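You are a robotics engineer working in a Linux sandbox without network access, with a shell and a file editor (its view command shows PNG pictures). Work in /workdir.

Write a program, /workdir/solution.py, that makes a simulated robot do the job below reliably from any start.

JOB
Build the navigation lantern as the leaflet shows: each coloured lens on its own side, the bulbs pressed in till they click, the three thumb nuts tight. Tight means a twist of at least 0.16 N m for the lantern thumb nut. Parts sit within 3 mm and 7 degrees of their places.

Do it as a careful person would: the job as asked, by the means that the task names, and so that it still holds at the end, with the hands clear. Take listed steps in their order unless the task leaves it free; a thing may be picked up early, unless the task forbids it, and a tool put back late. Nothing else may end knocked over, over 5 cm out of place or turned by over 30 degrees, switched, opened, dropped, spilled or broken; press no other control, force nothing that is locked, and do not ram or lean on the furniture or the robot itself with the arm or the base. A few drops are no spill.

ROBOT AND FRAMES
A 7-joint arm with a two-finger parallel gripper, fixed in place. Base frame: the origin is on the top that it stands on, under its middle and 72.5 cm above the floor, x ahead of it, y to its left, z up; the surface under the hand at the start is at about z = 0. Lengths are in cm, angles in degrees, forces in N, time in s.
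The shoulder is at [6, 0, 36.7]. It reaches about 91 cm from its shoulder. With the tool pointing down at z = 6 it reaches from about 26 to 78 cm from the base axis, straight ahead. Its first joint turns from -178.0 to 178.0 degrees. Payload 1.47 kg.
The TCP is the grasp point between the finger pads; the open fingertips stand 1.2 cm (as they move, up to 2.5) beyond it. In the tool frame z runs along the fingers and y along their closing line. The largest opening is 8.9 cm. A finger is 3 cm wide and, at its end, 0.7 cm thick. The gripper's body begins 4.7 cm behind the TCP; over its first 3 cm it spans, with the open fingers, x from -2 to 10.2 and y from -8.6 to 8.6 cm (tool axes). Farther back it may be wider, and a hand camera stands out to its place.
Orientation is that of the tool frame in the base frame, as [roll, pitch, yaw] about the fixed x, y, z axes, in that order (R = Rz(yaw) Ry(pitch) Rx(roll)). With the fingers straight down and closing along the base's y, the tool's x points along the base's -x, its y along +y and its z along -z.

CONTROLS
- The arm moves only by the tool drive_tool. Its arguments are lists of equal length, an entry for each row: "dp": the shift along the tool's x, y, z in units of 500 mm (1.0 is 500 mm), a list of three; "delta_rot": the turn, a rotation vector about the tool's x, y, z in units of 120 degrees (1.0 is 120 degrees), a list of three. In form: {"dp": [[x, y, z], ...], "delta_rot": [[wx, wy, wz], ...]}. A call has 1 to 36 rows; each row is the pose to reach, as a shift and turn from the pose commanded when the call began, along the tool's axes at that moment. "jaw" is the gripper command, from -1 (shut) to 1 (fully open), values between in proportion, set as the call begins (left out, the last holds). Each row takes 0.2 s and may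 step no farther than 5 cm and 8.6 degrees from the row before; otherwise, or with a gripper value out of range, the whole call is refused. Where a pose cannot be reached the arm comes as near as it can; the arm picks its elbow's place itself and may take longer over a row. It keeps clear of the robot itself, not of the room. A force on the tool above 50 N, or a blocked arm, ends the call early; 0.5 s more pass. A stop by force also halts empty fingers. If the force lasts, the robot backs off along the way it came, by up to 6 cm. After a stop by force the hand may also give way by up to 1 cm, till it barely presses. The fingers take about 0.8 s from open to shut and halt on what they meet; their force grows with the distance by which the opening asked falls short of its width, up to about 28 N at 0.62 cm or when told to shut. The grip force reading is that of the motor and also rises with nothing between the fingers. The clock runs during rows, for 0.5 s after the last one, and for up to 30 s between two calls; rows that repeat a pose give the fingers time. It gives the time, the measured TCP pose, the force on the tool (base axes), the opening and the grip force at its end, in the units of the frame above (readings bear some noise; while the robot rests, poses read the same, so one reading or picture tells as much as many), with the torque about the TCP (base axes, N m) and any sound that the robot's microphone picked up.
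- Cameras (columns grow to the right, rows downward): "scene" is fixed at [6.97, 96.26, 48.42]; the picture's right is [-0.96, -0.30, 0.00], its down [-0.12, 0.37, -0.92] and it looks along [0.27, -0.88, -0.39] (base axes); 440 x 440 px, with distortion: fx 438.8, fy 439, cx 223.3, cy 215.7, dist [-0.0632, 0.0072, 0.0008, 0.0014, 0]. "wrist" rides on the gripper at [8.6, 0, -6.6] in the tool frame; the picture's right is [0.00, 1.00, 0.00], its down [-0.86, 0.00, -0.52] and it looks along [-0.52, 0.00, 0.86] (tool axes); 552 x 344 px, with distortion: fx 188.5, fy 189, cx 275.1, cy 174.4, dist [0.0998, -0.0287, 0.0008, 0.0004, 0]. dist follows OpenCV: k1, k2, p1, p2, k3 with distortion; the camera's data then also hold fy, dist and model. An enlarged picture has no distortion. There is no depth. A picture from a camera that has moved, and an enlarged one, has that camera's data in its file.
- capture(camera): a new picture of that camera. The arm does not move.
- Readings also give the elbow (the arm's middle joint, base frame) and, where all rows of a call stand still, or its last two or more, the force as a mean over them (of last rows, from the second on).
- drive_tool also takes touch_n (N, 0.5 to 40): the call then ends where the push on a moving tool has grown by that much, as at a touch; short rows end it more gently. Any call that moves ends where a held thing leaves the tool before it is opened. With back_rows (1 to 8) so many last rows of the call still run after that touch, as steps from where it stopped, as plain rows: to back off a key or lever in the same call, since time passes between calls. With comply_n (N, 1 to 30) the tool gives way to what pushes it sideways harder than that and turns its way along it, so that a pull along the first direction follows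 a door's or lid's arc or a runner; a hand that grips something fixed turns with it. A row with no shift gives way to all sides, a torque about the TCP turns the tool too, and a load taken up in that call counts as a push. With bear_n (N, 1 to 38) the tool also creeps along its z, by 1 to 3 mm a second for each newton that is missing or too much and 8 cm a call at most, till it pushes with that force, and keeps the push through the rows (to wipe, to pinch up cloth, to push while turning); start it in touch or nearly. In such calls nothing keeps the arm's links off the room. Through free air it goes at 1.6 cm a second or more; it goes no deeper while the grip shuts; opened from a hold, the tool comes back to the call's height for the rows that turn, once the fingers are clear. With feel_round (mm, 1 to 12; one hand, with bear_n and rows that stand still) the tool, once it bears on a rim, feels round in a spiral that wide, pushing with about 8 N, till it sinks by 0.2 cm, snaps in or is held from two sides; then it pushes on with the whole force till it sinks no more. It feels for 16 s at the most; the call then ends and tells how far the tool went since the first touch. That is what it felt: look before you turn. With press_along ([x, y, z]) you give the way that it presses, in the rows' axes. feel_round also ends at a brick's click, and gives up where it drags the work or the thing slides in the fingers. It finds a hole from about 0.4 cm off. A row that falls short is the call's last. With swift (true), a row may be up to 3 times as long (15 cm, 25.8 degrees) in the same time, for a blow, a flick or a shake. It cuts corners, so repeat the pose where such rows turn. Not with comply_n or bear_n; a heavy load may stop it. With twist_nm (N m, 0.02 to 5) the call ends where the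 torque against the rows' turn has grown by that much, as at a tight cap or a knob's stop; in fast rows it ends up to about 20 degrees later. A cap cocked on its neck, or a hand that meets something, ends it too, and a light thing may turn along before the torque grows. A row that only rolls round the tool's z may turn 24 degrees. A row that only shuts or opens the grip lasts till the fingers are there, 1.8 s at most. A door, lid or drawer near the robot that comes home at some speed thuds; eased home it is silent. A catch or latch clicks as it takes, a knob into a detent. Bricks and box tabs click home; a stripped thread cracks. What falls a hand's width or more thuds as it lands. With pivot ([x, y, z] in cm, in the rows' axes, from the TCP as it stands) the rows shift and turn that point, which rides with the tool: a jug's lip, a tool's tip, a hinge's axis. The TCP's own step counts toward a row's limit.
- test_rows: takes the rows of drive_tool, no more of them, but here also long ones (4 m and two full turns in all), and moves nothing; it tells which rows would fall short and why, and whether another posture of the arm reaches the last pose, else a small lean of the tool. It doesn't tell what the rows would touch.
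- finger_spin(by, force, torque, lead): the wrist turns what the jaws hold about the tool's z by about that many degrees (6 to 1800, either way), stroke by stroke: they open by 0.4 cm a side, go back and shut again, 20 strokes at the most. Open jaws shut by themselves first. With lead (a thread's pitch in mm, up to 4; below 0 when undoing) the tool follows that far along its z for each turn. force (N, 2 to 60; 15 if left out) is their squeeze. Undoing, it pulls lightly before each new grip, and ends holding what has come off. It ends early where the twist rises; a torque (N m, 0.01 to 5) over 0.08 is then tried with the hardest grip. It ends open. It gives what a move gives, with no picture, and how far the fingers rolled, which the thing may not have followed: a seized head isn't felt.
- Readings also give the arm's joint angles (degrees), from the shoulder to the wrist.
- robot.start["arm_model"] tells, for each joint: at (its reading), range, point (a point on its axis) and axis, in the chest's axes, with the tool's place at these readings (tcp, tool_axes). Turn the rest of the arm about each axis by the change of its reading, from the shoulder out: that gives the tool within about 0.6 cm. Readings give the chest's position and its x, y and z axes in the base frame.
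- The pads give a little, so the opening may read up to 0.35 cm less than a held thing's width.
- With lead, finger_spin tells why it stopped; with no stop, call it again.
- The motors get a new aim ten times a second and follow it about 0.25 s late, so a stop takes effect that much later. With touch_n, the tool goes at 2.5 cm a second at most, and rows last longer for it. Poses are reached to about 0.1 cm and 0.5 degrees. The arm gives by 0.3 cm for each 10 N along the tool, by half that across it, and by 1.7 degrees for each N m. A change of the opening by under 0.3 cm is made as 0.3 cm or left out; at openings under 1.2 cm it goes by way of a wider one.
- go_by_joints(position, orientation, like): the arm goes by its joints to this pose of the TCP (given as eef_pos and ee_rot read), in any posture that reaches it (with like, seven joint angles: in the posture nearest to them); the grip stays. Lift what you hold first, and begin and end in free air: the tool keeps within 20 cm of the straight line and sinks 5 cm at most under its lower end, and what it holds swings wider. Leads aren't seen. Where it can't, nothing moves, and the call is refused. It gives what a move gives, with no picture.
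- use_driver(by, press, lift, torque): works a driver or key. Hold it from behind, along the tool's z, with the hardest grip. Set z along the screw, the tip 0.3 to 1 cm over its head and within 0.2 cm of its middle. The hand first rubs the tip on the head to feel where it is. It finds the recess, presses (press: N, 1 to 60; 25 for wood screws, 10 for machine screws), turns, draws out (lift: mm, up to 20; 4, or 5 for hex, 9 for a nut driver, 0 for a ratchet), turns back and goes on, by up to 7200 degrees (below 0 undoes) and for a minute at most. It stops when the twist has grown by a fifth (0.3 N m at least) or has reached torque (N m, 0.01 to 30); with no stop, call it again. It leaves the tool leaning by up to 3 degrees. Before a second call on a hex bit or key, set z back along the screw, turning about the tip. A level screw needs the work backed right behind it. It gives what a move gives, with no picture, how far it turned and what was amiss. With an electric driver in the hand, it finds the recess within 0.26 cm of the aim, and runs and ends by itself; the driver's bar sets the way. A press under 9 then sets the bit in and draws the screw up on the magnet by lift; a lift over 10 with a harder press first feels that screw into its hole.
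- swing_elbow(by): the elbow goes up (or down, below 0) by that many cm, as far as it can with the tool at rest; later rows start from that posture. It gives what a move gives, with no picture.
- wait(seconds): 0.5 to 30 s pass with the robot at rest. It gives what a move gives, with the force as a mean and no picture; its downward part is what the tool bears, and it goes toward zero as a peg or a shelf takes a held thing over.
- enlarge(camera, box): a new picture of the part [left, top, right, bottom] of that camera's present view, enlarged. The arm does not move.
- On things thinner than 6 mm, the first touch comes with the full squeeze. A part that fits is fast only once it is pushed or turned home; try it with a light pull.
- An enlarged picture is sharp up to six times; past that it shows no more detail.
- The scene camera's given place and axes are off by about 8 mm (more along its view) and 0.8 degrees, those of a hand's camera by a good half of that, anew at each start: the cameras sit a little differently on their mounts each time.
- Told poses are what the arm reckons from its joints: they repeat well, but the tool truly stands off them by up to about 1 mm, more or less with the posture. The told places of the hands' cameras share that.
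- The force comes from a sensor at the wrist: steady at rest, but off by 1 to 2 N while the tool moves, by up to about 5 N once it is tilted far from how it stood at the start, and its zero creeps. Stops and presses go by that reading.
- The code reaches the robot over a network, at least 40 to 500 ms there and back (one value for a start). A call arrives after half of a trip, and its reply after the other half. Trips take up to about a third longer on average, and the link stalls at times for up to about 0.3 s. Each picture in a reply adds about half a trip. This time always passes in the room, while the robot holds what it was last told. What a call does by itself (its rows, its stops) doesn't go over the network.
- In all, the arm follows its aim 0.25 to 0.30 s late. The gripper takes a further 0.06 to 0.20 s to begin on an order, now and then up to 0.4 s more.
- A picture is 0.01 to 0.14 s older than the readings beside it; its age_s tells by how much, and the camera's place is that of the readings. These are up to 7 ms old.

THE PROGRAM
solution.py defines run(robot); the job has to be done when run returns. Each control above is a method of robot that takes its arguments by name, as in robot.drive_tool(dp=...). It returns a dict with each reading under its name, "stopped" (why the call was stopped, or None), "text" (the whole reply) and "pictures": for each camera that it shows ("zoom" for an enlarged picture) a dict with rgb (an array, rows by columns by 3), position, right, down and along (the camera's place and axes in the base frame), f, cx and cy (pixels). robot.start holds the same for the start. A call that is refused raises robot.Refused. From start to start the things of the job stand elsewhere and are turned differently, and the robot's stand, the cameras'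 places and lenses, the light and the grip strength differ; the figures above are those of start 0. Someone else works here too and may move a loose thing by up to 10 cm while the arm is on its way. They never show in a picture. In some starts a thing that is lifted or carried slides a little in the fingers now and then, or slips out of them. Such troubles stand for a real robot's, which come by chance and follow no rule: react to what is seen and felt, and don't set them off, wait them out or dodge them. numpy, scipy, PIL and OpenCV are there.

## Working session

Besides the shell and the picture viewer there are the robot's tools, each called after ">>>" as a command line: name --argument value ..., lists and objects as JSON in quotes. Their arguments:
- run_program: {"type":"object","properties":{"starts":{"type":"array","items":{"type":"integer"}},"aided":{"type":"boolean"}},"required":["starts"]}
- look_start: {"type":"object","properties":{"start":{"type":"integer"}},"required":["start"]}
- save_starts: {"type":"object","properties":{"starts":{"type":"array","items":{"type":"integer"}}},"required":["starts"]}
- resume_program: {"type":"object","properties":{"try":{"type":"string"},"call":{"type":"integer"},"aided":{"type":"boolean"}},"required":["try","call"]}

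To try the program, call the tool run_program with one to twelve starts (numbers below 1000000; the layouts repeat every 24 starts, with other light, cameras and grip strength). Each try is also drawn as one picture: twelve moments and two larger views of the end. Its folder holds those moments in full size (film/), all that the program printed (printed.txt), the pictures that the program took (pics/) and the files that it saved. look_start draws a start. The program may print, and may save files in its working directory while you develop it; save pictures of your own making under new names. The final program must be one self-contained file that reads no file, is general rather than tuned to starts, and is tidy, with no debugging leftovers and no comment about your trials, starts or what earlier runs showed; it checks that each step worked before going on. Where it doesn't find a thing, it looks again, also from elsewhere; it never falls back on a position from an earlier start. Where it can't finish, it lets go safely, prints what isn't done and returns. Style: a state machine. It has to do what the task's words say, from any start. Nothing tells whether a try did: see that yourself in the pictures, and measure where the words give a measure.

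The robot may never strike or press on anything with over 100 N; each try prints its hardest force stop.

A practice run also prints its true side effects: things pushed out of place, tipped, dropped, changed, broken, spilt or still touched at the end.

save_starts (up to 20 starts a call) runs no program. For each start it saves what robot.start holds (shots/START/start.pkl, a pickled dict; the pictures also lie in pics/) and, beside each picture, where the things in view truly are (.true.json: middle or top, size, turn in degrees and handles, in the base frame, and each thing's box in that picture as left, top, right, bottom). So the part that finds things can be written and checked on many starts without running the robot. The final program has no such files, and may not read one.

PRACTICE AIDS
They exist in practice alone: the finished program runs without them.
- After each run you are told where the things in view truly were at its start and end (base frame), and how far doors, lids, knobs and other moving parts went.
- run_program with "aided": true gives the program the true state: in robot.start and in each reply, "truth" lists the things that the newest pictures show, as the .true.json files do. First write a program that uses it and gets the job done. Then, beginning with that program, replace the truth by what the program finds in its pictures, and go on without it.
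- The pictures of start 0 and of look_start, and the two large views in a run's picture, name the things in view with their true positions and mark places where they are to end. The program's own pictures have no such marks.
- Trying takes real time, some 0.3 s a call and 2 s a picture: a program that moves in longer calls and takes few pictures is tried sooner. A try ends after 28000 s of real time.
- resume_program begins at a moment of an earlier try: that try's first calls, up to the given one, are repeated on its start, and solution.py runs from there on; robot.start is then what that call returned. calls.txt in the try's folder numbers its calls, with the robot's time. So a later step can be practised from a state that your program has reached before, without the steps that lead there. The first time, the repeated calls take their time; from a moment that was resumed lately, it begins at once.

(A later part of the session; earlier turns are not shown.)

```bash
cd /workdir; cat src/d_world.py src/e_camera.py src/f_fit.py src/g_motion.py
```

```text
# ---------------------------------------------------------------------------------------------------------- world

class Thing:
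    def __init__(self, shape, pose):
        self.shape, self.pose = shape, pose

    @property
    def middle(self):
        return apply(self.pose, self.shape.middle)

    @property
    def cloud(self):
        return apply(self.pose, self.shape.cloud)

    @property
    def tilt(self):
        return angle_between(self.pose[:3, 2], UP)


WORKSPACE = np.array([[-25, -95, 0], [90, 95, 50]])
STAND = np.concatenate([block((10, 13.8), (-12.7, 23.7), (5.5, 10.6), 0.6),
                        block((-14, 10), (-12.7, 23.7), (5.5, 10.6), 1.1), tube(6, 6, 10, 40, at=(6, 0), spacing=1.2)])


class Obstacles:
    """The things, and the robot's stand, as something to keep clear of and to look past."""

    def __init__(self, things):
        self.things = things
        self.slabs = [(inv(thing.pose), thing.shape.slab) for thing in things if thing.shape.slab]
        self.cloud = np.concatenate([STAND] + [thing.cloud for thing in things])
        self.tree = cKDTree(self.cloud)

    def floor(self, points):
        """The height of the table, board or plate under the points."""
        height = np.zeros(points.shape[:-1])
        for to_slab, (length, width, top) in self.slabs:
            height[(abs(apply(to_slab, points)[..., :2]) < [length, width]).all(-1)] = top
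        return height

    def distance(self, points, limit=5.0):
        """How far each point is from everything, up to the limit."""
        return np.minimum(np.minimum(self.tree.query(points, distance_upper_bound=limit)[0], limit),
                          points[..., 2] - self.floor(points))

    def hand_room(self, pose, narrow, wide, limit=3.0):
        """The hand's clearance beyond its margins, up to the limit."""
        low, high, margin = hand_boxes(narrow, wide)
        corners = apply(pose, np.where(CORNERS, high[:, None], low[:, None]))
        room = ((corners[..., 2] - self.floor(corners)).min(1) - margin).min()
        if room < -0.3:
            return room
        points = apply(inv(pose), self.cloud)
        points = points[((points > low.min(0) - limit) & (points < high.max(0) + limit)).all(1)]
        if len(points):
            outside = np.maximum(low[:, None] - points, points - high[:, None])
            distance = norm(np.maximum(outside, 0), axis=2) + np.minimum(outside.max(2), 0)
            room = min(room, (distance.min(1) - margin).min())
        return min(room, limit)

    def link_room(self, chain, joints):
        """The clearance of the forearm and the wrist, which keep off the robot by themselves."""
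        elbow, wrist = chain.forward(joints[None])[1][0, [3, 5]]
        points = wrist + np.outer((0, 0.15, 0.3, 0.5), elbow - wrist)
        return norm(self.cloud[len(STAND)::7, None] - points, axis=2).min(initial=wrist[2]) - 6

    def hides(self, points, eye):
        """Which of the points cannot be seen from the eye."""
        rays = points[:, None] + unit(eye - points)[:, None] * np.arange(0.7, 18, 0.4)[:, None]
        return np.isfinite(self.tree.query(rays, distance_upper_bound=0.32)[0]).any(1)


CORNERS = np.array(list(itertools.product((False, True), repeat=3)))


# --------------------------------------------------------------------------------------------------------- camera

class Camera:
    """The wrist camera: its told place on the tool, and the correction to that which calibration finds."""

    def __init__(self, robot, arm):
        self.robot, self.arm = robot, arm
        first = robot.start['pictures']['wrist']
        self.f, self.centre = first['f'], np.array([first['cx'], first['cy']])
        self.size = np.array(first['rgb'].shape[1::-1])
        self.mounts = [inv(arm.pose) @ told_pose(first)]
        self.mount, self.correction = self.mounts[0], np.eye(4)

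    def shoot(self, point, radius):
        """An enlarged picture of what lies within the radius of the point.

        The camera's told place is steadier than the tool's, so the arm takes its bearings from each picture.
        """
        x, y, depth = apply(inv(self.arm.pose @ self.mount @ self.correction), point)
        depth = max(depth, 3.0)
        middle = np.clip(self.centre + self.f * np.array([x, y]) / depth, 30, self.size - 30)
        half = max(self.f * radius / depth * (1 + (x * x + y * y) / depth ** 2), 30)
        box = np.concatenate([np.maximum(middle - half, 0), np.minimum(middle + half, self.size)])
        shot = self.robot.enlarge(camera='wrist', box=[int(v) for v in box])['pictures']['zoom']
        if self.arm.pose is not self.arm.aim:
            self.mounts.append(inv(self.arm.pose) @ told_pose(shot))
            mean = np.mean(self.mounts, 0)
            self.mount = rigid(mean[:3, 3], turn_of(mean))
        self.arm.pose = self.arm.aim = told_pose(shot) @ inv(self.mount)
        return Picture(shot, self, self.arm.pose, self.arm.opening)


def told_pose(shot):
    return rigid(shot['position'], turn_of(np.column_stack([shot['right'], shot['down'], shot['along']])))


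class Picture:
    """An enlarged picture, as the logarithm of its colours."""

    def __init__(self, shot, camera, tool, opening):
        self.log = np.log(shot['rgb'].astype(np.float32) + 12)
        self.f, self.centre = shot['f'], np.array([shot['cx'], shot['cy']])
        self.size = np.array(self.log.shape[1::-1])
        self.told, self.camera, self.tool, self.opening = told_pose(shot), camera, tool, opening
        self.number = DEBUG.number()  # DEBUG

    @property
    def pose(self):
        return self.told @ self.camera.correction

    @property
    def eye(self):
        return self.pose[:3, 3]

    def project(self, points, pose=None):
        """The pixels and depths of the points."""
        seen = apply(inv(self.pose if pose is None else pose), points)
        depth = np.maximum(seen[..., 2], 1.0)
        return self.centre + self.f * seen[..., :2] / depth[..., None], depth

    def sample(self, pixels, image=None):
        return cv2.remap(self.log if image is None else image, pixels.astype(np.float32), None, cv2.INTER_LINEAR,
                         borderMode=cv2.BORDER_REPLICATE)

    def on_level(self, pixels, height):
        """The points at that height which the pixels show."""
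        rays = np.insert((pixels - self.centre) / self.f, 2, 1, axis=-1) @ self.pose[:3, :3].T
        return self.eye + rays * (height - self.eye[2]) / np.minimum(rays[..., 2:], -0.01)

    def shows(self, points, border=4):
        """Which of the points are in the picture and not behind a finger."""
        pixels, depth = self.project(points)
        inside = ((pixels > border) & (pixels < self.size - border)).all(-1) & (depth > 1)
        low, high, _ = hand_boxes(self.opening + 0.15 if self.opening > 1 else 0, self.opening + 0.3)
        eye = apply(inv(self.tool), self.eye)
        rays = apply(inv(self.tool), points)[..., None, :] - eye + 1e-9
        a, b = (low[:12] - eye) / rays, (high[:12] - eye) / rays
        enter, leave = np.minimum(a, b).max(-1), np.maximum(a, b).min(-1)
        return inside & ~((enter < leave) & (enter < 1) & (leave > 0)).any(-1)


# ---------------------------------------------------------------------------------------------------------- seeing

Outline = namedtuple('Outline', 'points pixels normals tints scale facing')


def outline(edges, pose, picture, obstacles=None):
    """The edges that the picture should show: own points, pixels, outward normals, tints, pixels per cm.

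    With them comes the number of edges that face the camera, whether they show or not.
    """
    points, face, side = apply(pose, edges[:, :3]), edges[:, 3:6] @ pose[:3, :3].T, edges[:, 6:9] @ pose[:3, :3].T
    view, marking = unit(picture.eye - points), edges[:, 12] > 0
    facing, siding = (face * view).sum(1), (side * view).sum(1)
    turned = np.flatnonzero(np.where(marking, facing > 0.25, facing * siding < 0))
    keep = turned[picture.shows(points[turned])]
    if obstacles and len(keep):
        keep = keep[~obstacles.hides(points[keep], picture.eye)]
    points, face, side = points[keep], face[keep], side[keep]
    pixels, depth = picture.project(points)
    normals = unit(picture.project(points + 0.01 * unit(np.cross(face, side)))[0] - pixels)[:, ::-1] * [1, -1]
    outward = picture.project(points + 0.01 * (side + face * ~marking[keep, None]))[0] - pixels
    normals *= np.sign((normals * outward).sum(1))[:, None]
    return Outline(edges[keep, :3], pixels, normals, edges[keep, 9:12], picture.f / depth, len(turned))


def contrast(steps, tints):
    """How much the tint drops in steps of colour (edges x samples x 3); for the tint ANY, how large they are."""
    return np.where(tints.any(1)[:, None], np.einsum('nkc,nc->nk', steps, tints), norm(steps, axis=2) * 0.6)


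def crossings(picture, seen, reach):
    """Colour steps across each edge, within the reach: their offsets in pixels, and strengths from 0 to 1."""
    stride = np.maximum(reach * seen.scale / 16, 0.7)[:, None]
    offsets = np.arange(-19, 20) * stride
    pixels = seen.pixels[:, None] + offsets[..., None] * seen.normals[:, None]
    along = seen.normals[:, None, ::-1] * [1.5, -1.5]
    colours = sum(picture.sample(pixels + k * along) for k in (-1, 0, 1)) / 3
    steps = contrast(-6 * gaussian_filter1d(colours, 1.5, axis=1, order=1, mode='nearest'), seen.tints)
    before, at, after = steps[:, :-2], steps[:, 1:-1], steps[:, 2:]
    peak = (at > before) & (at >= after) & (at > 0)
    fine = np.where(peak, (before - after) / np.minimum(2 * (before - 2 * at + after), -1e-9), 0)
    return offsets[:, 1:-1] + fine * stride, peak * at ** 2 / (at ** 2 + 0.15 ** 2)


def support(shape, pose, pictures, obstacles=None):
    """The share of the shape's edges that the pictures bear out."""
    shares, needed = [], 1 if shape.grips else len(shape.edges) / 2
    for picture in pictures:
        seen = outline(shape.edges, pose, picture, obstacles)
        needed = max(needed, seen.facing * (0.25 if obstacles else 0.8))
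        if len(seen.points):
            offsets, strengths = crossings(picture, seen, 0.0)
            width = np.maximum(0.06 * seen.scale, 1.2)[:, None]
            shares += list((strengths * np.exp(-0.5 * (offsets / width) ** 2)).max(1))
    return float(np.sum(shares) / max(len(shares), needed))


def fit(shape, pose, pictures, slack, reach=0.4, frame=None, obstacles=None, camera_slack=(0,) * 6):
    """The pose that lays the shape's edges best on those in the pictures.

    The slack tells how far the pose may be off, along and about the axes of the frame (by default the room's axes
    at the shape's middle). With a camera slack, the camera's correction is fitted as well.
    """
    frame = rigid(apply(pose, shape.middle)) if frame is None else frame
    camera, slack = pictures[0].camera, np.concatenate([slack, camera_slack])
    free, own, correction = np.flatnonzero(slack), inv(frame) @ pose, camera.correction

    def poses(change):
        return frame @ rigid(change[:3], change[3:6]) @ own, correction @ rigid(change[6:9], change[9:])

    def shifts(change):
        at, corrected = poses(change)
        return np.concatenate([((picture.project(apply(at, seen.points), picture.told @ corrected)[0] - seen.pixels)
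                                * seen.normals).sum(1) for picture, seen in views])

    change = np.zeros(12)
    for width in np.geomspace(reach, 0.04, 2 + max(0, round(2 * math.log(reach / 0.04)))):
        views = [(picture, outline(shape.edges, pose, picture, obstacles)) for picture in pictures]
        views = [(picture, seen) for picture, seen in views if len(seen.points)]
        if not views:
            break
        offsets, strengths = map(np.concatenate, zip(*[crossings(*view, 2.5 * width) for view in views]))
        scale = np.concatenate([seen.scale for _, seen in views])
        slope = np.stack([shifts(change + 0.01 * np.eye(12)[i]) * 100 for i in free], 1)
        spread_px, step = np.maximum(width * scale, 1.0)[:, None], np.zeros(len(free))
        for _ in range(4):
            belief = strengths * np.exp(-0.5 * ((offsets - (slope @ step)[:, None]) / spread_px) ** 2)
            belief /= belief.sum(1, keepdims=True) + 0.1
            weight = 1 / (np.maximum(0.05 * scale, 1.0) ** 2 + spread_px[:, 0] ** 2)
            step = np.linalg.solve(
                slope.T @ (slope * (weight * belief.sum(1))[:, None]) + np.diag(slack[free] ** -2.0),
                slope.T @ (weight * (belief * offsets).sum(1)) - change[free] / slack[free] ** 2)
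        change[free] += step
        pose, camera.correction = poses(change)
    return pose


def scan(shape, poses, picture, grain, span):
    """Slides each pose over a level grid, span to either side; gives (score, pose) at the best place of each."""
    ticks = np.arange(-round(span / grain), round(span / grain) + 1) * grain
    grid = np.stack([*np.meshgrid(ticks, ticks), np.zeros((len(ticks),) * 2)], -1).reshape(-1, 3)
    found, blurred = [], None
    for pose in poses:
        seen = outline(shape.edges, pose, picture)
        if len(seen.points) < max(10, 0.4 * seen.facing):
            continue
        some = np.linspace(0, len(seen.points) - 1, min(len(seen.points), 90)).astype(int)
        width = max(0.75 * grain * seen.scale.mean(), 1.0)
        blurred = cv2.GaussianBlur(picture.log, None, 0.5 * width) if blurred is None else blurred
        pixels = picture.project(apply(pose, seen.points[some])[:, None] + grid)[0]
        across = width * seen.normals[some, None]
        steps = contrast(picture.sample(pixels - across, blurred) - picture.sample(pixels + across, blurred),
                         seen.tints[some])
        scores = (steps / (abs(steps) + 0.3)).mean(0)
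        found.append((scores.max(), rigid(grid[scores.argmax()]) @ pose))
    return sorted(found, key=lambda item: -item[0])


def patches(shape, picture, known):
    """Where the picture shows patches of the shape's paint and size beside the known things: (weight, spot)."""
    paint, cell = shape.paint, min(shape.paint.size / 5, 0.5)
    red, green, blue = cv2.split(cv2.GaussianBlur(picture.log, None, 0.7))
    painted = cv2.inRange(cv2.merge([red - green, green - blue, green]), paint.low, paint.high)
    for cloud in [STAND] + [thing.cloud for thing in known]:
        pixels, depth = picture.project(cloud[::3])
        if depth.min() > 1:
            cv2.fillConvexPoly(painted, cv2.convexHull(pixels.round().astype(np.int32)), 0)
    corners = np.clip(picture.on_level(picture.size * CORNERS[:4, 1:], 0.0), *WORKSPACE)
    xs, ys = [np.arange(low, high + cell, cell) for low, high in zip(corners.min(0)[:2], corners.max(0))]
    spots = np.stack(np.broadcast_arrays(xs, ys[:, None], paint.height), -1)
    seen = cv2.remap(painted, picture.project(spots)[0].astype(np.float32), None, cv2.INTER_LINEAR) / np.float32(255)
    size = paint.size / cell
    heap = cv2.GaussianBlur(seen, None, 0.6 * size, borderType=cv2.BORDER_CONSTANT)
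    heap -= 0.7 * cv2.GaussianBlur(seen, None, 1.5 * size, borderType=cv2.BORDER_CONSTANT)
    tops = (heap == cv2.dilate(heap, np.ones((int(size) * 2 + 1,) * 2))) & (heap > 0.06)
    return [patch for patch, shown in zip(zip(heap[tops], spots[tops]), picture.shows(spots[tops])) if shown]


def locate(shape, spot, pictures, obstacles, span=None):
    """The likeliest pose of the shape near the spot, whichever way it lies, and the support for it."""
    grain, scenery = max(0.2, shape.radius / 22), not shape.grips
    foot = spot * [1, 1, 0] + (0 if scenery else obstacles.floor(spot)) * UP
    step = math.degrees(1.6 * grain / shape.radius)
    tried = []
    for rest in shape.rests:
        angles = [0] if shape.round and abs(rest[2, 2]) > 0.99 else np.arange(0, 360, step)
        poses, limit = [shape.lying(spin(angle) @ rest, foot) for angle in angles], len(tried) + 4
        for _, pose in scan(shape, poses, pictures[0], grain, span or 0.6 + 0.4 * shape.radius):
            if len(tried) < limit and all(unlikeness(shape, pose, other) > 4 * grain for other in tried[limit - 4:]):
                tried.append(pose)
    slack = (2, 2, 0.05, 0, 0, 5) if scenery else (1, 1, 1, 15, 15, 15) if len(pictures) > 1 else (1, 1, 0.4, 6, 6, 10)
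    poses = [fit(shape, pose, pictures, slack, 2.5 * grain) for pose in tried]
    return max([(support(shape, pose, pictures), pose) for pose in poses], key=lambda item: item[0], default=(0, None))


def unlikeness(shape, a, b):
    """How far the shape's farthest point lies from where it would be in the other pose."""
    ends = np.outer([shape.cloud[:, 2].min(), shape.cloud[:, 2].max()], UP) if shape.round else shape.cloud[::23]
    return min(norm(apply(a @ turn, ends) - apply(b, ends), axis=1).max() for turn in shape.alike)


# --------------------------------------------------------------------------------------------------------- motion

# What is held: the thing, its pose in the tool frame as last seen, the grip, and that pose as it was taken.
Held = namedtuple('Held', 'thing pose grip taken')


def lifted(pose, height):
    """The tool's pose, or poses, moved up along the pads."""
    closing = pose[..., :3, 1]
    pose = pose.copy()
    pose[..., :3, 3] += height * unit(UP - closing * closing[..., 2:])
    return pose


class Mover:
    """Moves the hand through free air, clear of the known things."""

    def __init__(self, arm, camera, things):
        self.arm, self.chain, self.camera, self.things = arm, arm.chain, camera, things
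        self.held = None

    def obstacles(self, *left_out):
        left_out += (self.held.thing,) if self.held else ()
        return Obstacles([thing for thing in self.things if thing not in left_out])

    def room(self, obstacles, pose, joints):
        """The clearance of the arm, the hand and what it holds."""
        room = min(obstacles.hand_room(pose, self.arm.opening, self.arm.opening),
                   obstacles.link_room(self.chain, joints))
        if self.held and room > 0:
            room = min(room, obstacles.distance(apply(pose @ self.held.pose, self.held.thing.shape.cloud[::3])).min())
        return room

    def raised(self, joints, height):
        """The joints for the nearest pose in easy reach that is at least so high."""
        pose = self.chain.forward(joints[None])[0][0]
        if pose[2, 3] > height - 0.5:
            return joints
        outward = unit((pose[:3, 3] - 20 * pose[:3, 2] - self.chain.shoulder) * [1, 1, 0])
        poses = [rigid((height - pose[2, 3]) * UP + k * outward) @ pose for k in (0, 1.5, -2, 3, 5, -5, 8, 12, -10)]
        options, strain = self.chain.postures(poses, joints)
        return options[np.argmin(strain + 0.4 * np.arange(len(poses)))] if np.isfinite(strain).any() else joints

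    def sweep(self, stops):
        """Joints at short steps along the straight ways from stop to stop."""
        path = [stops[0]]
        for a, b in zip(stops, stops[1:]):
            poses = self.chain.forward(np.linspace(a, b, 13))[0]
            distance, angle = 12 * np.max([gap(*pair) for pair in zip(poses, poses[1:])], 0)
            path += list(np.linspace(a, b, 2 * math.ceil(max(distance / 4.2, angle / 7) - 0.02) + 1)[1:])

    def clear_way(self, start, end, obstacles):
        """The poses along the lowest way between two postures that leaves room, less of it only near its ends."""
        ends = self.chain.forward(np.array([start, end]))[0]
        rooms = np.array([self.room(obstacles, *at) for at in zip(ends, (start, end))])
        lowest = 0 if gap(*ends)[0] < 5 else np.clip(ends[1, 2, 3], 14, 22)
        for height in [lowest] + [height for height in (18, 22, 26, 31, 37, 44) if height > lowest]:
            joints = self.sweep([start, self.raised(start, height), self.raised(end, height), end])
            poses = self.chain.forward(joints)[0]
            needed = (rooms - 0.15 + 0.1 * norm(poses[:, None, :3, 3] - ends[:, :3, 3], axis=2)).min(1)
            if all(self.room(obstacles, *at) > min(room, 1.5) for *at, room in zip(poses, joints, needed)):
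                return list(poses[2::2])
        raise Setback('no clear way for the arm')

    def back_out(self, obstacles):
        """Takes the hand straight up out of a tight place."""
        poses = [lifted(self.arm.aim, height) for height in range(0, 17, 2)]
        rooms = np.array([self.room(obstacles, pose, self.arm.joints) for pose in poses])
        free = np.argmax(rooms >= min(rooms.max() - 0.2, 2.5))
        if free:
            self.arm.drive([poses[free]], step=2)

    def travel(self, goal):
        """Goes to a pose in free air."""
        obstacles = self.obstacles()
        if gap(self.arm.aim, goal)[0] > 3:
            self.back_out(obstacles)
        start, end = self.chain.postures([self.arm.aim, goal])[0]
        start[6] += 360 * round((self.arm.joints[6] - start[6]) / 360)
        arrived = self.arm.drive(self.clear_way(start, end, obstacles)[:-1] + [goal])
        if not arrived and 'out of reach' not in self.arm.text:
            raise Setback('the arm was stopped on its way')
        joints = np.linspace(self.arm.joints, end, 9)
        poses, points, _ = self.chain.forward(joints)
        if not arrived or norm(points[0, 3] - points[-1, 3]) > 8 or np.ptp(joints[:, 4:], axis=0).max() > 60:
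            DEBUG.say('travel', arrived, self.arm.joints.round(), end.round())  # DEBUG
            if all(self.room(obstacles, *at) > 0.8 for at in zip(poses, joints)):
                arrived |= self.arm.settle(goal, end)
        if not arrived:
            raise Setback('the arm could not follow its way')

    def look_from(self, point, distance=26.0, slant=15.0, sight=(20, 0), unlike=(), ignoring=()):
        """Takes the camera to where it sees the point, about so far from the vertical, and not as from unlike.

        The sight tells how far the line of sight is off the tool's axis: toward the fingers, and sideways.
        """
        back = apply(roll(sight[1]) @ pitch(-sight[0]), -UP)
        options = []
        for heading, lean, reach in itertools.product(range(0, 360, 15), range(-30, 60, 10), (1, 1.25)):
            turn = spin(heading) @ DOWN @ pitch(lean)
            toward = apply(turn, back)
            if all(angle_between(toward, eye - point) > 30 for eye in unlike):
                eye = point + reach * distance * toward
                options.append((rigid(eye - apply(turn, self.camera.mount[:3, 3])) @ turn,
                                abs(angle_between(toward, UP) - slant) / 25 + 3 * (reach - 1), eye))
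        joints, strain = self.chain.postures([pose for pose, _, _ in options])
        costs = strain + [cost for _, cost, _ in options] + abs(joints - self.arm.joints).max(1) / 100
        obstacles, screens = self.obstacles(), self.obstacles(*ignoring)
        spots = point + 0.8 * np.vstack([np.eye(3), -np.eye(3)[:2]])
        lowest, best = np.inf, None
        for i in np.argsort(costs):
            if costs[i] >= lowest:
                break
            cost = costs[i] + 4 * screens.hides(spots, options[i][2]).mean()
            if cost < lowest and self.room(obstacles, options[i][0], joints[i]) > 2:
                lowest, best = cost, options[i][0]
        if best is None:
            raise Setback('no place to look from')
        self.travel(best)
```

```bash
cd /workdir; cat src/h_scout.py src/i_plan.py src/j_steps.py
```

```text
# ---------------------------------------------------------------------------------------------------------- scout

STOCK = {DECK: 1, TOP: 1, RED_LENS: 1, GREEN_LENS: 1, BULB: 4, NUT: 3, ROUND_LENS: 1, WHITE_LENS: 1, SCREEN: 3}
CALIBRATION_VIEWS = [(32, 0, (20, 0)), (20, 25, (32, 0)), (22, 30, (0, 30)), (44, 30, (30, 0)), (22, 30, (0, -30)),
                     (19, 10, (15, 0)), (26, 42, (20, 0))]
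ANYWAY = (1, 1, 1, 10, 10, 10)
LEVEL = (1, 1, 0.03, 0, 0, 5)


class Scout:
    """Finds the things, and keeps their poses up to date."""

    def __init__(self, mover):
        self.mover, self.arm, self.camera, self.things = mover, mover.arm, mover.camera, mover.things
        self.searches = 0

    def all(self, *shapes):
        return [thing for thing in self.things if thing.shape in shapes]

    def missing(self):
        return [shape for shape, count in STOCK.items() if len(self.all(shape)) < count]

    def overview(self, azimuths):
        """Wide pictures from high above the table."""
        pictures = []
        for azimuth in azimuths:
            pose = rigid(self.arm.chain.shoulder * [1, 1, 0] + polar(42, azimuth, 45)) @ spin(azimuth) @ DOWN @ pitch(30)
            if not self.arm.settle(pose, self.arm.chain.postures(pose)[0][0]):
                self.mover.travel(pose)
            pictures.append(self.camera.shoot(apply(pose @ self.camera.mount, 40 * UP), 100))
        return pictures

    def survey(self):
        """Finds the leaflet, the base and the boards, calibrates the camera, and looks over both boards."""
        self.arm.drive([shift(z=max(0.0, 40 - self.arm.aim[2, 3])) @ self.arm.aim])
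        self.things.clear()
        pictures, needed = [], [LEAFLET, BASE, PARTS_BOARD, LENS_BOARD]
        for azimuths in ((-50, 0, 50), (90, 25, -25, -90)):
            pictures += self.overview(azimuths)
            needed = [shape for shape in needed if not self.find_scenery(shape, pictures)]
            if not needed:
                break
        else:
            raise Setback('no sight of the ' + needed[0].name)
        self.calibrate(self.all(BASE)[0])
        self.find_scenery(BRUSH, pictures)
        parts, lenses = self.all(PARTS_BOARD) + self.all(LENS_BOARD)
        if parts.pose[:3, 0] @ lenses.pose[:3, 0] < 0:
            lenses.pose = lenses.pose @ spin(180)
        for thing in self.all(LEAFLET, PARTS_BOARD, LENS_BOARD):
            thing.pose = fit(thing.shape, thing.pose, pictures, LEVEL, 1.0)
        self.search(lenses.middle, [TOP, RED_LENS, GREEN_LENS, ROUND_LENS, WHITE_LENS])
        self.search(parts.middle, [DECK, BULB, NUT, SCREEN])

    def find_scenery(self, shape, pictures):
        """Looks for a large thing that stands on the table, and tells if it was there."""
        found = [locate(shape, spot, [picture] + [other for other in pictures if other is not picture], None)
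                 for picture in pictures for spot in likeliest(patches(shape, picture, self.things), 2)]
        score, pose = max(found, key=lambda item: item[0], default=(0, None))
        DEBUG.note('scenery', shape, pose, pictures, score)  # DEBUG
        if score > (0.5 if shape in (PARTS_BOARD, LENS_BOARD) else 0.38):
            self.things.append(Thing(shape, pose))
            return True
        return False

    def calibrate(self, base):
        """Fits the camera's place on the hand, with the base's pose, to varied views of the sockets."""
        pictures = []
        for distance, slant, sight in CALIBRATION_VIEWS:
            point = apply(base.pose, SOCKET_TOP * UP)
            self.mover.look_from(point, distance, slant, sight, [seen.eye for seen in pictures[-2:]], [base])
            if not pictures:
                base.pose = locate(BASE, point, [self.camera.shoot(point, 13)], None)[1]
            pictures.append(self.camera.shoot(point, 5))
        for reach in (0.8, 0.3, 0.1):
            base.pose = fit(SOCKETS, shift(z=-base.pose[2, 3]) @ base.pose, pictures, (2, 2, 0.05, 0, 0, 5), reach,
                            camera_slack=(0.5, 0.5, 0.5, 0.7, 0.7, 0.7))
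        scores = [support(SOCKETS, base.pose, [picture]) for picture in pictures]
        DEBUG.note('calibrated', SOCKETS, base.pose, pictures, *scores, self.camera.correction)  # DEBUG
        if sorted(scores)[1] < 0.5:
            self.camera.correction = np.eye(4)
            raise Setback('the views of the base do not agree')

    def search(self, point, shapes, slant=0.0):
        """Looks over the table around the point for missing parts of these shapes."""
        self.mover.look_from(point, 38, slant, ignoring=self.things)
        tiles = [self.camera.shoot(point + [x, y, 1], 14) for x in (-12, 12) for y in (-12, 12)]
        for board in self.all(PARTS_BOARD, LENS_BOARD):
            if norm(board.middle - point) < 12:
                board.pose = fit(board.shape, board.pose, tiles, LEVEL, 1.0)
        if not self.all(BRUSH):
            self.find_scenery(BRUSH, tiles)
        doubtful = []
        for shape in [shape for shape in STOCK if shape in shapes]:
            known = [thing for thing in self.things if thing.shape not in (PARTS_BOARD, LENS_BOARD)]
            spots = self.berths(shape) + likeliest([patch for tile in tiles for patch in patches(shape, tile, known)], 7)
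            for spot in spots:
                if (shape in self.missing() and any(tile.shows(spot) for tile in tiles)
                        and all(norm((other.middle - spot)[:2]) > 1.4 for other in self.all(shape))):
                    score, thing = self.examine(shape, spot)
                    if score > 0.75:
                        self.admit(thing)
                    elif score > 0.5:
                        doubtful.append((score, thing))
        for _, thing in sorted(doubtful, key=lambda item: -item[0]):
            if thing.shape in self.missing() and self.admit(thing):
                self.inspect(thing, 0.6)

    def berths(self, shape):
        """The spots on the parts board that are made for the shape."""
        spots = {BULB: CUPS, SCREEN: HOLDERS}.get(shape, [])
        return [apply(self.all(PARTS_BOARD)[0].pose, (x, y, BOARD_TOP + shape.middle[2])) for x, y in spots]

    def examine(self, shape, spot):
        """How well an enlarged picture shows a thing of that shape at the spot, and that thing."""
        picture = self.camera.shoot(spot, 1.3 * shape.radius + 1.5)
        score, pose = locate(shape, spot, [picture], self.mover.obstacles())
        DEBUG.note('examine', shape, pose, [picture], score)  # DEBUG
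        return score, score and Thing(shape, shape.standard(pose))

    def admit(self, thing):
        """Adds a thing, unless another is known to be in its place."""
        free = all(norm(other.middle - thing.middle) > 1.2 for other in self.things if not other.shape.slab)
        if free:
            self.things.append(thing)
        return free

    def hunt(self, shape, last_seen):
        """Looks for a missing part: where one was last seen, then all over the table, from ever other sides."""
        boards = self.all(PARTS_BOARD, LENS_BOARD)
        points = [board.middle for board in boards[::1 if shape in (DECK, BULB, NUT, SCREEN) else -1]]
        points += [apply(board.pose, (x, y, 0)) for board in boards for x in (16, -16) for y in (-20, 20)]
        for point in last_seen + points:
            self.searches += 1
            count = len(self.all(shape))
            try:
                self.search(point * [1, 1, 0], [other for other in self.missing() if other is not SCREEN] + [shape],
                            (25, 0, 35)[self.searches % 3])
            except Setback as setback:
                print('Could not look there:', setback)
            if len(self.all(shape)) > count:
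                return
        raise Setback('no sight of a ' + shape.name)

    def views(self, point, radius, slants, ignoring):
        """Close pictures of a place from different sides."""
        pictures = []
        sight = (0, 0) if self.mover.held else (20, 0)
        for slant in slants:
            self.mover.look_from(point, 25, slant, sight, [picture.eye for picture in pictures], ignoring)
            pictures.append(self.camera.shoot(point, radius))
        return pictures

    def inspect(self, thing, enough=0.45):
        """Measures a loose part from two sides; forgets it if it is not there."""
        shape = thing.shape
        pictures = self.views(thing.middle, 1.2 * shape.radius + 1.5, (15, 30), [thing])
        obstacles = self.mover.obstacles(thing)
        poses = [locate(shape, thing.middle, pictures, obstacles)[1], thing.pose]
        poses = [fit(shape, pose, pictures, ANYWAY, 0.15, obstacles=obstacles) for pose in poses if pose is not None]
        score, pose = max([(min(support(shape, pose, [picture], obstacles) for picture in pictures), pose)
                           for pose in poses], key=lambda item: item[0])
        DEBUG.note('inspect', shape, pose, pictures, score)  # DEBUG
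        if score < enough:
            self.things.remove(thing)
            return False
        thing.pose = shape.standard(turned_by_holes(shape, pose, pictures) if shape in (DECK, TOP) else pose)
        return True


def likeliest(found, count, apart=1.2):
    """The spots of the weightiest patches, but none twice."""
    spots = []
    for _, spot in sorted(found, key=lambda patch: -patch[0]):
        if len(spots) < count and all(norm(spot - other) > apart for other in spots):
            spots.append(spot)
    return spots


def turned_by_holes(shape, pose, pictures):
    """The pose of a disc with its holes where the pictures show them."""
    holes = Shape('holes', [shape.cloud], [shape.edges[(shape.edges[:, 2] == 0.5) & (shape.edges[:, 12] > 0)]],
                  shape.paint)
    poses = [pose for _, pose in scan(holes, [pose @ spin(angle) for angle in range(360)], pictures[0], 0.15, 0)[:30:3]]
    poses = [fit(holes, pose, pictures, (0, 0, 0, 0, 0, 3), 0.2, frame=pose) for pose in poses]
    pose = max(poses, key=lambda pose: support(holes, pose, pictures))
    DEBUG.note('holes', shape, pose, pictures, support(holes, pose, pictures))  # DEBUG
    return fit(shape, pose, pictures, ANYWAY, 0.08)


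# -------------------------------------------------------------------------------------------------------- planning

APPROACH = 4.5
MOST_LEAN = 62.0

# Goals: poses for a part and their costs, how far the tool may lean there, and from how high it must come down.
# Where the part fits into something, that is the carrier: they meet at the entry's height over the goal, and the
# part is in once it is lower than home.
Goals = namedtuple('Goals', 'poses costs lean rise carrier entry home', defaults=(MOST_LEAN, APPROACH, None, 0, 0))
# A move: a grasp (the tool's pose in the part's frame), the grip that it takes, and the goal.
Move = namedtuple('Move', 'grasp grip goal')


def jaw_room(grip):
    """The opening with which the fingers come to a grip and leave it."""
    return float(np.clip(grip.width + 0.85, 1.3, FULL_OPENING))


def squeeze(grip):
    """The opening to ask for: short enough of the width for the full force."""
    return max(grip.width - grip.play - 1.0, 0.0)


def headings(pose):
    """The pose's turn, facing every way."""
    return [spin(heading) @ rigid(turn=turn_of(pose)) for heading in range(0, 360, 30)]


def leaning(poses):
    return angle_between(poses[..., :3, 2], -UP)


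def rough_grips(thing):
    """Level grips from all sides on a part as it lies, whatever its faces."""
    to_own, closings = inv(thing.pose), polar(1, np.arange(0, 180, 10))
    along = closings @ (thing.cloud - thing.middle).T
    points, widths = thing.middle + closings * (along.max(1) + along.min(1))[:, None] / 2, np.ptp(along, axis=1)
    depth = min(0.55, np.ptp(thing.cloud[:, 2]) / 2 - 0.12)
    return [Grip(apply(to_own, point), to_own[:3, :3] @ closing, width, depth, width / 4, width - widths.min() + 0.1)
            for point, closing, width in zip(points, closings, widths) if width < 7.5]


def all_grasps(grips):
    """Grasps, their grips' numbers and their costs: each grip, leaning any way, anywhere on the pads."""
    leans = np.array([pitch(lean) for lean in range(0, 360, 10)])
    spots = list(itertools.product((0, 0.55, -0.55, 1.05, -1.05), (1, 0.7, 0.35)))
    grasps, numbers, costs = [], [], []
    for (number, grip), sign in itertools.product(enumerate(grips), (1, -1)):
        along = unit(grip.closing * grip.closing[2] - UP) if abs(grip.closing[2]) < 0.99 else unit(np.cross((0, 1, 0), grip.closing))
        frame = shift(*grip.point)
        frame[:3, :3] = np.column_stack([np.cross(sign * grip.closing, along), sign * grip.closing, along])
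        for side, share in spots:
            grasps.append(frame @ leans @ shift(side, 0, share * grip.depth - tip_reach(grip.width)))
            numbers += [number] * len(leans)
            costs += [grip.cost + 0.5 * abs(side) + 2 * (1 - share)] * len(leans)
    return np.concatenate(grasps), np.array(numbers), np.array(costs)


class Planner:
    """Chooses how to grasp a part and where to take it."""

    def __init__(self, mover, scout):
        self.mover, self.chain, self.scout = mover, mover.chain, scout
        self.shunned = []

    def plan(self, thing, seats):
        """A move to a seat; else to where the part stands and can go on; else to where it can be stood up."""
        move = self.pair(thing, seats) or self.by_way_of(thing, self.parking(thing), seats)
        for rest in thing.shape.rests[1:2]:
            move = move or self.by_way_of(thing, self.parking(thing, headings(rest)), seats, self.parking(thing))
        return move

    def shifting(self, thing, seats):
        """A move that takes a part out of an awkward place by any grip, and leaves it lying as it does."""
        if thing.shape is SCREEN and thing.tilt < 45:
            return None
        places, grips = self.parking(thing, headings(thing.pose)), rough_grips(thing)
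        return (self.by_way_of(thing, places, seats, self.parking(thing), grips=grips) or
                self.pair(thing, places, grips))

    def by_way_of(self, thing, places, *onward, grips=None):
        """The best move to one of the places from which a further move leads to one of the onward goals."""
        for _ in range(6):
            move = self.pair(thing, places, grips)
            if not move or any(self.pair(Thing(thing.shape, move.goal), goals, instead_of=thing) for goals in onward):
                return move
            keep = [unlikeness(thing.shape, pose, move.goal) > 0.8 * thing.shape.radius for pose in places.poses]
            places = places._replace(poses=places.poses[keep], costs=places.costs[keep])
        return None

    def screwing(self, nut, grip):
        """The upright grasp on a nut that leaves the wrist most room to turn either way."""
        grasps = np.array([shift(z=grip.point[2] - grip.depth + tip_reach(grip.width)) @ spin(heading) @ DOWN
                           for heading in range(0, 360, 15)])
        obstacles = self.mover.obstacles(nut, *self.scout.all(BASE))
        joints, strain = self.reach(nut.pose @ grasps, APPROACH)
        costs = strain + [self.crowding(obstacles, pose, at, grip.width, jaw_room(grip), 0)
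                          for pose, at in zip(nut.pose @ grasps, joints)]
        costs = np.max([np.roll(costs, k) for k in range(-4, 5)], 0)
        if np.isinf(costs.min()):
            raise Setback('no way to turn a nut')
        return grasps[np.argmin(costs + abs(joints[:, 6] - self.mover.arm.joints[6]) / 500)]

    def parking(self, thing, turns=None):
        """Free places on the boards where the part can be set down: upright, unless turns are given."""
        shape, boards = thing.shape, self.scout.all(PARTS_BOARD) + self.scout.all(LENS_BOARD)
        if shape is SCREEN and turns is None:
            others = [other.middle for other in self.scout.all(SCREEN)]
            poses = [rigid(berth - shape.middle[2] * UP) @ spin(bearing(boards[0].pose[:3, 1]) + angle)
                     for berth in self.scout.berths(SCREEN) for angle in (0, 180)
                     if all(norm(berth - other) > 3 for other in others)]
            return Goals(np.reshape(poses, (-1, 4, 4)), np.array([awkwardness(pose[:3, 3]) for pose in poses]),
                         carrier=boards[0], entry=1.3, home=1.0)
        obstacles, inside = self.mover.obstacles(thing), 12.5 - min(shape.radius, 4.5)
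        spots = np.concatenate([apply(board.pose, block((-inside, inside), (-inside, inside), (BOARD_TOP,) * 2, 2.0))
                                for board in boards])
        turns = [spin(heading) for heading in range(0, 360, 20)] if turns is None else turns
        poses = [shape.lying(turn, 0 * UP) for turn in turns]
        clouds = np.array([apply(pose, shape.cloud[::len(shape.cloud) // 40]) for pose in poses])
        rooms = obstacles.tree.query(spots[:, None, None] + clouds, distance_upper_bound=7)[0].min(2, initial=7)
        costs = np.where(rooms > 0.8, awkwardness(spots)[:, None] - rooms / 4, np.inf)
        chosen = likeliest([(-costs[i].min(), spot) for i, spot in enumerate(spots) if np.isfinite(costs[i]).any()], 5, 5)
        options = [(rigid(spot + drop * UP) @ pose, cost + 3 * drop) for spot in chosen
                   for pose, cost in zip(poses, costs[norm(spots - spot, axis=1).argmin()] - costs.min())
                   for drop in ((0, 0.45) if shape is NUT else (0,)) if np.isfinite(cost)]
        return Goals(np.reshape([pose for pose, _ in options], (-1, 4, 4)), np.array([cost for _, cost in options]))

    def pair(self, thing, goals, grips=None, instead_of=None):
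        """The best move that picks the part up and takes it to one of the goals, if there is one."""
        grips = thing.shape.grips if grips is None else grips
        if not (len(goals.poses) and grips):
            return None
        grasps, numbers, costs = all_grasps(grips)
        picks = thing.pose @ grasps
        end_leans = np.degrees(np.arccos(np.clip(-grasps[:, :3, 2] @ goals.poses[:, 2, :3].T, -1, 1))).min(1)
        costs = costs + (leaning(picks) / 40) ** 2 + (end_leans / 40) ** 2 + 3 * abs(picks[:, 2, 1])
        chosen = np.flatnonzero((leaning(picks) < MOST_LEAN) & (end_leans < goals.lean) & (abs(picks[:, 2, 1]) < 0.7))
        if not len(chosen):
            return None
        joints, strain = self.reach(picks[chosen], APPROACH)
        others = self.mover.obstacles(thing, instead_of)
        around = Obstacles(others.things + [thing])
        lowest, best, tries = np.inf, None, 0
        for k in np.argsort(costs[chosen] + strain):
            grasp, grip, cost = grasps[chosen[k]], grips[numbers[chosen[k]]], costs[chosen[k]] + strain[k]
            if cost >= lowest or tries > (40 if best else 400):
                break
            opening = jaw_room(grip)
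            cost += self.crowding(around, picks[chosen[k]], joints[k], opening - 0.1, opening, APPROACH)
            if cost < lowest:
                tries += 1
                extra, goal = self.placing(grasp, grip, goals, others)
                if cost + extra < lowest:
                    lowest, best = cost + extra, Move(grasp, grip, goal)
        return best

    def placing(self, grasp, grip, goals, obstacles, least=0.0):
        """The goal that is best reached with this grasp, leaving at least so much room, and its cost."""
        ends = goals.poses @ grasp
        chosen = np.flatnonzero(leaning(ends) < goals.lean)
        lowest, best = np.inf, None
        if len(chosen):
            joints, strain = self.reach(ends[chosen], goals.rise)
            costs = goals.costs[chosen] + strain
            for k in np.argsort(costs)[:30]:
                if costs[k] >= lowest:
                    break
                cost = costs[k] + self.crowding(obstacles, ends[chosen[k]], joints[k], grip.width, jaw_room(grip),
                                                goals.rise, least)
                if cost < lowest and goals.carrier:
                    cost += 2 * self.blindness(obstacles, ends[chosen[k]], goals.entry)
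                if cost < lowest:
                    lowest, best = cost, goals.poses[chosen[k]]
        return lowest, best

    def blindness(self, obstacles, pose, entry):
        """The share of the space at the fingertips that is hidden from the camera just before the part goes in."""
        pose = shift(z=entry + 0.6) @ pose
        spots = apply(pose, [(0, y, z) for y in (-0.7, 0, 0.7) for z in (1.5, 3)])
        return obstacles.hides(spots, apply(pose, self.mover.camera.mount[:3, 3])).mean()

    def reach(self, poses, rise):
        """The joints for the poses, and the strain there or above them; more of it near poses that have failed."""
        joints, strain = self.chain.postures(np.concatenate([poses, lifted(poses, rise)]))
        strain = strain.reshape(2, -1).max(0)
        for failed in self.shunned:
            turns = angle_between(poses[:, :3, :3].transpose(0, 2, 1), failed[:3, :3].T).max(1)
            strain += 2 * (norm(poses[:, :3, 3] - failed[:3, 3], axis=1) < 2.5) * np.clip(1 - turns / 25, 0, 1)
        return joints[:len(poses)], strain

    def crowding(self, obstacles, pose, joints, narrow, wide, rise, least=0.0):
        """A cost for how near the hand comes to anything on its way down to the pose: infinite if it touches."""
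        room = 0.4
        for height in [0, 0.7] + list(np.arange(1.5, rise + 0.7, 1.5)):
            room = min(room, obstacles.hand_room(lifted(pose, height), narrow, wide, 0.4))
            if room < least:
                return np.inf
        return 2.5 * (0.4 - room) if obstacles.link_room(self.chain, joints) > 0.5 else np.inf


def awkwardness(points):
    """How far the points are from the middle of the arm's reach."""
    return abs(norm(points[..., :2] - [6, 0], axis=-1) - 42) / 20


# -------------------------------------------------------------------------------------------------------- leaflet

# A step: the part, what carries it, its seat on that, and the entry, home and lean of its goals.
Step = namedtuple('Step', 'shape carrier seat entry home lean')

STEPS = [
    *[Step(BULB, BASE, rigid(polar(SOCKET_RADIUS, angle, FLOOR_TOP + 0.05)), 1.15, 0.8, 21)
      for angle in (PORT, STERN, STARBOARD)],
    *[Step(SCREEN, BASE, spin(angle) @ shift(SCREEN_RADIUS, 0, FLOOR_TOP), 1.6, 0.45, 36) for angle in RODS],
    *[Step(lens, BASE, spin(angle) @ shift(z=FLOOR_TOP), 0.6, 0.35, 36)
      for lens, angle in ((GREEN_LENS, STARBOARD), (WHITE_LENS, STERN), (RED_LENS, PORT))],
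    Step(DECK, BASE, shift(z=DECK_SEAT), ROD_TOP - DECK_SEAT, 6.0, 36),
    Step(BULB, DECK, shift(z=0.6), 1.3, 0.9, 21),
    Step(ROUND_LENS, DECK, shift(z=0.5), 0.4, 0.22, 36),
    Step(TOP, BASE, shift(z=TOP_SEAT), ROD_TOP - TOP_SEAT, 1.0, 36),
    *[Step(NUT, BASE, rigid(polar(ROD_RADIUS, angle, 14.0)), 1.0, 0.8, 16) for angle in RODS]]


def seat_goals(step, carrier):
    """All the poses in which a step's part sits right in its seat."""
    seat = carrier.pose @ step.seat
    turns = [spin(angle) for angle in range(0, 360, 15)] if step.shape.round else [np.eye(4)]
    poses = np.array([seat @ turn @ alike for turn in turns for alike in step.shape.alike])
    return Goals(poses, np.zeros(len(poses)), step.lean, ROD_TOP + 1.5 - seat[2, 3], carrier, step.entry, step.home)
```

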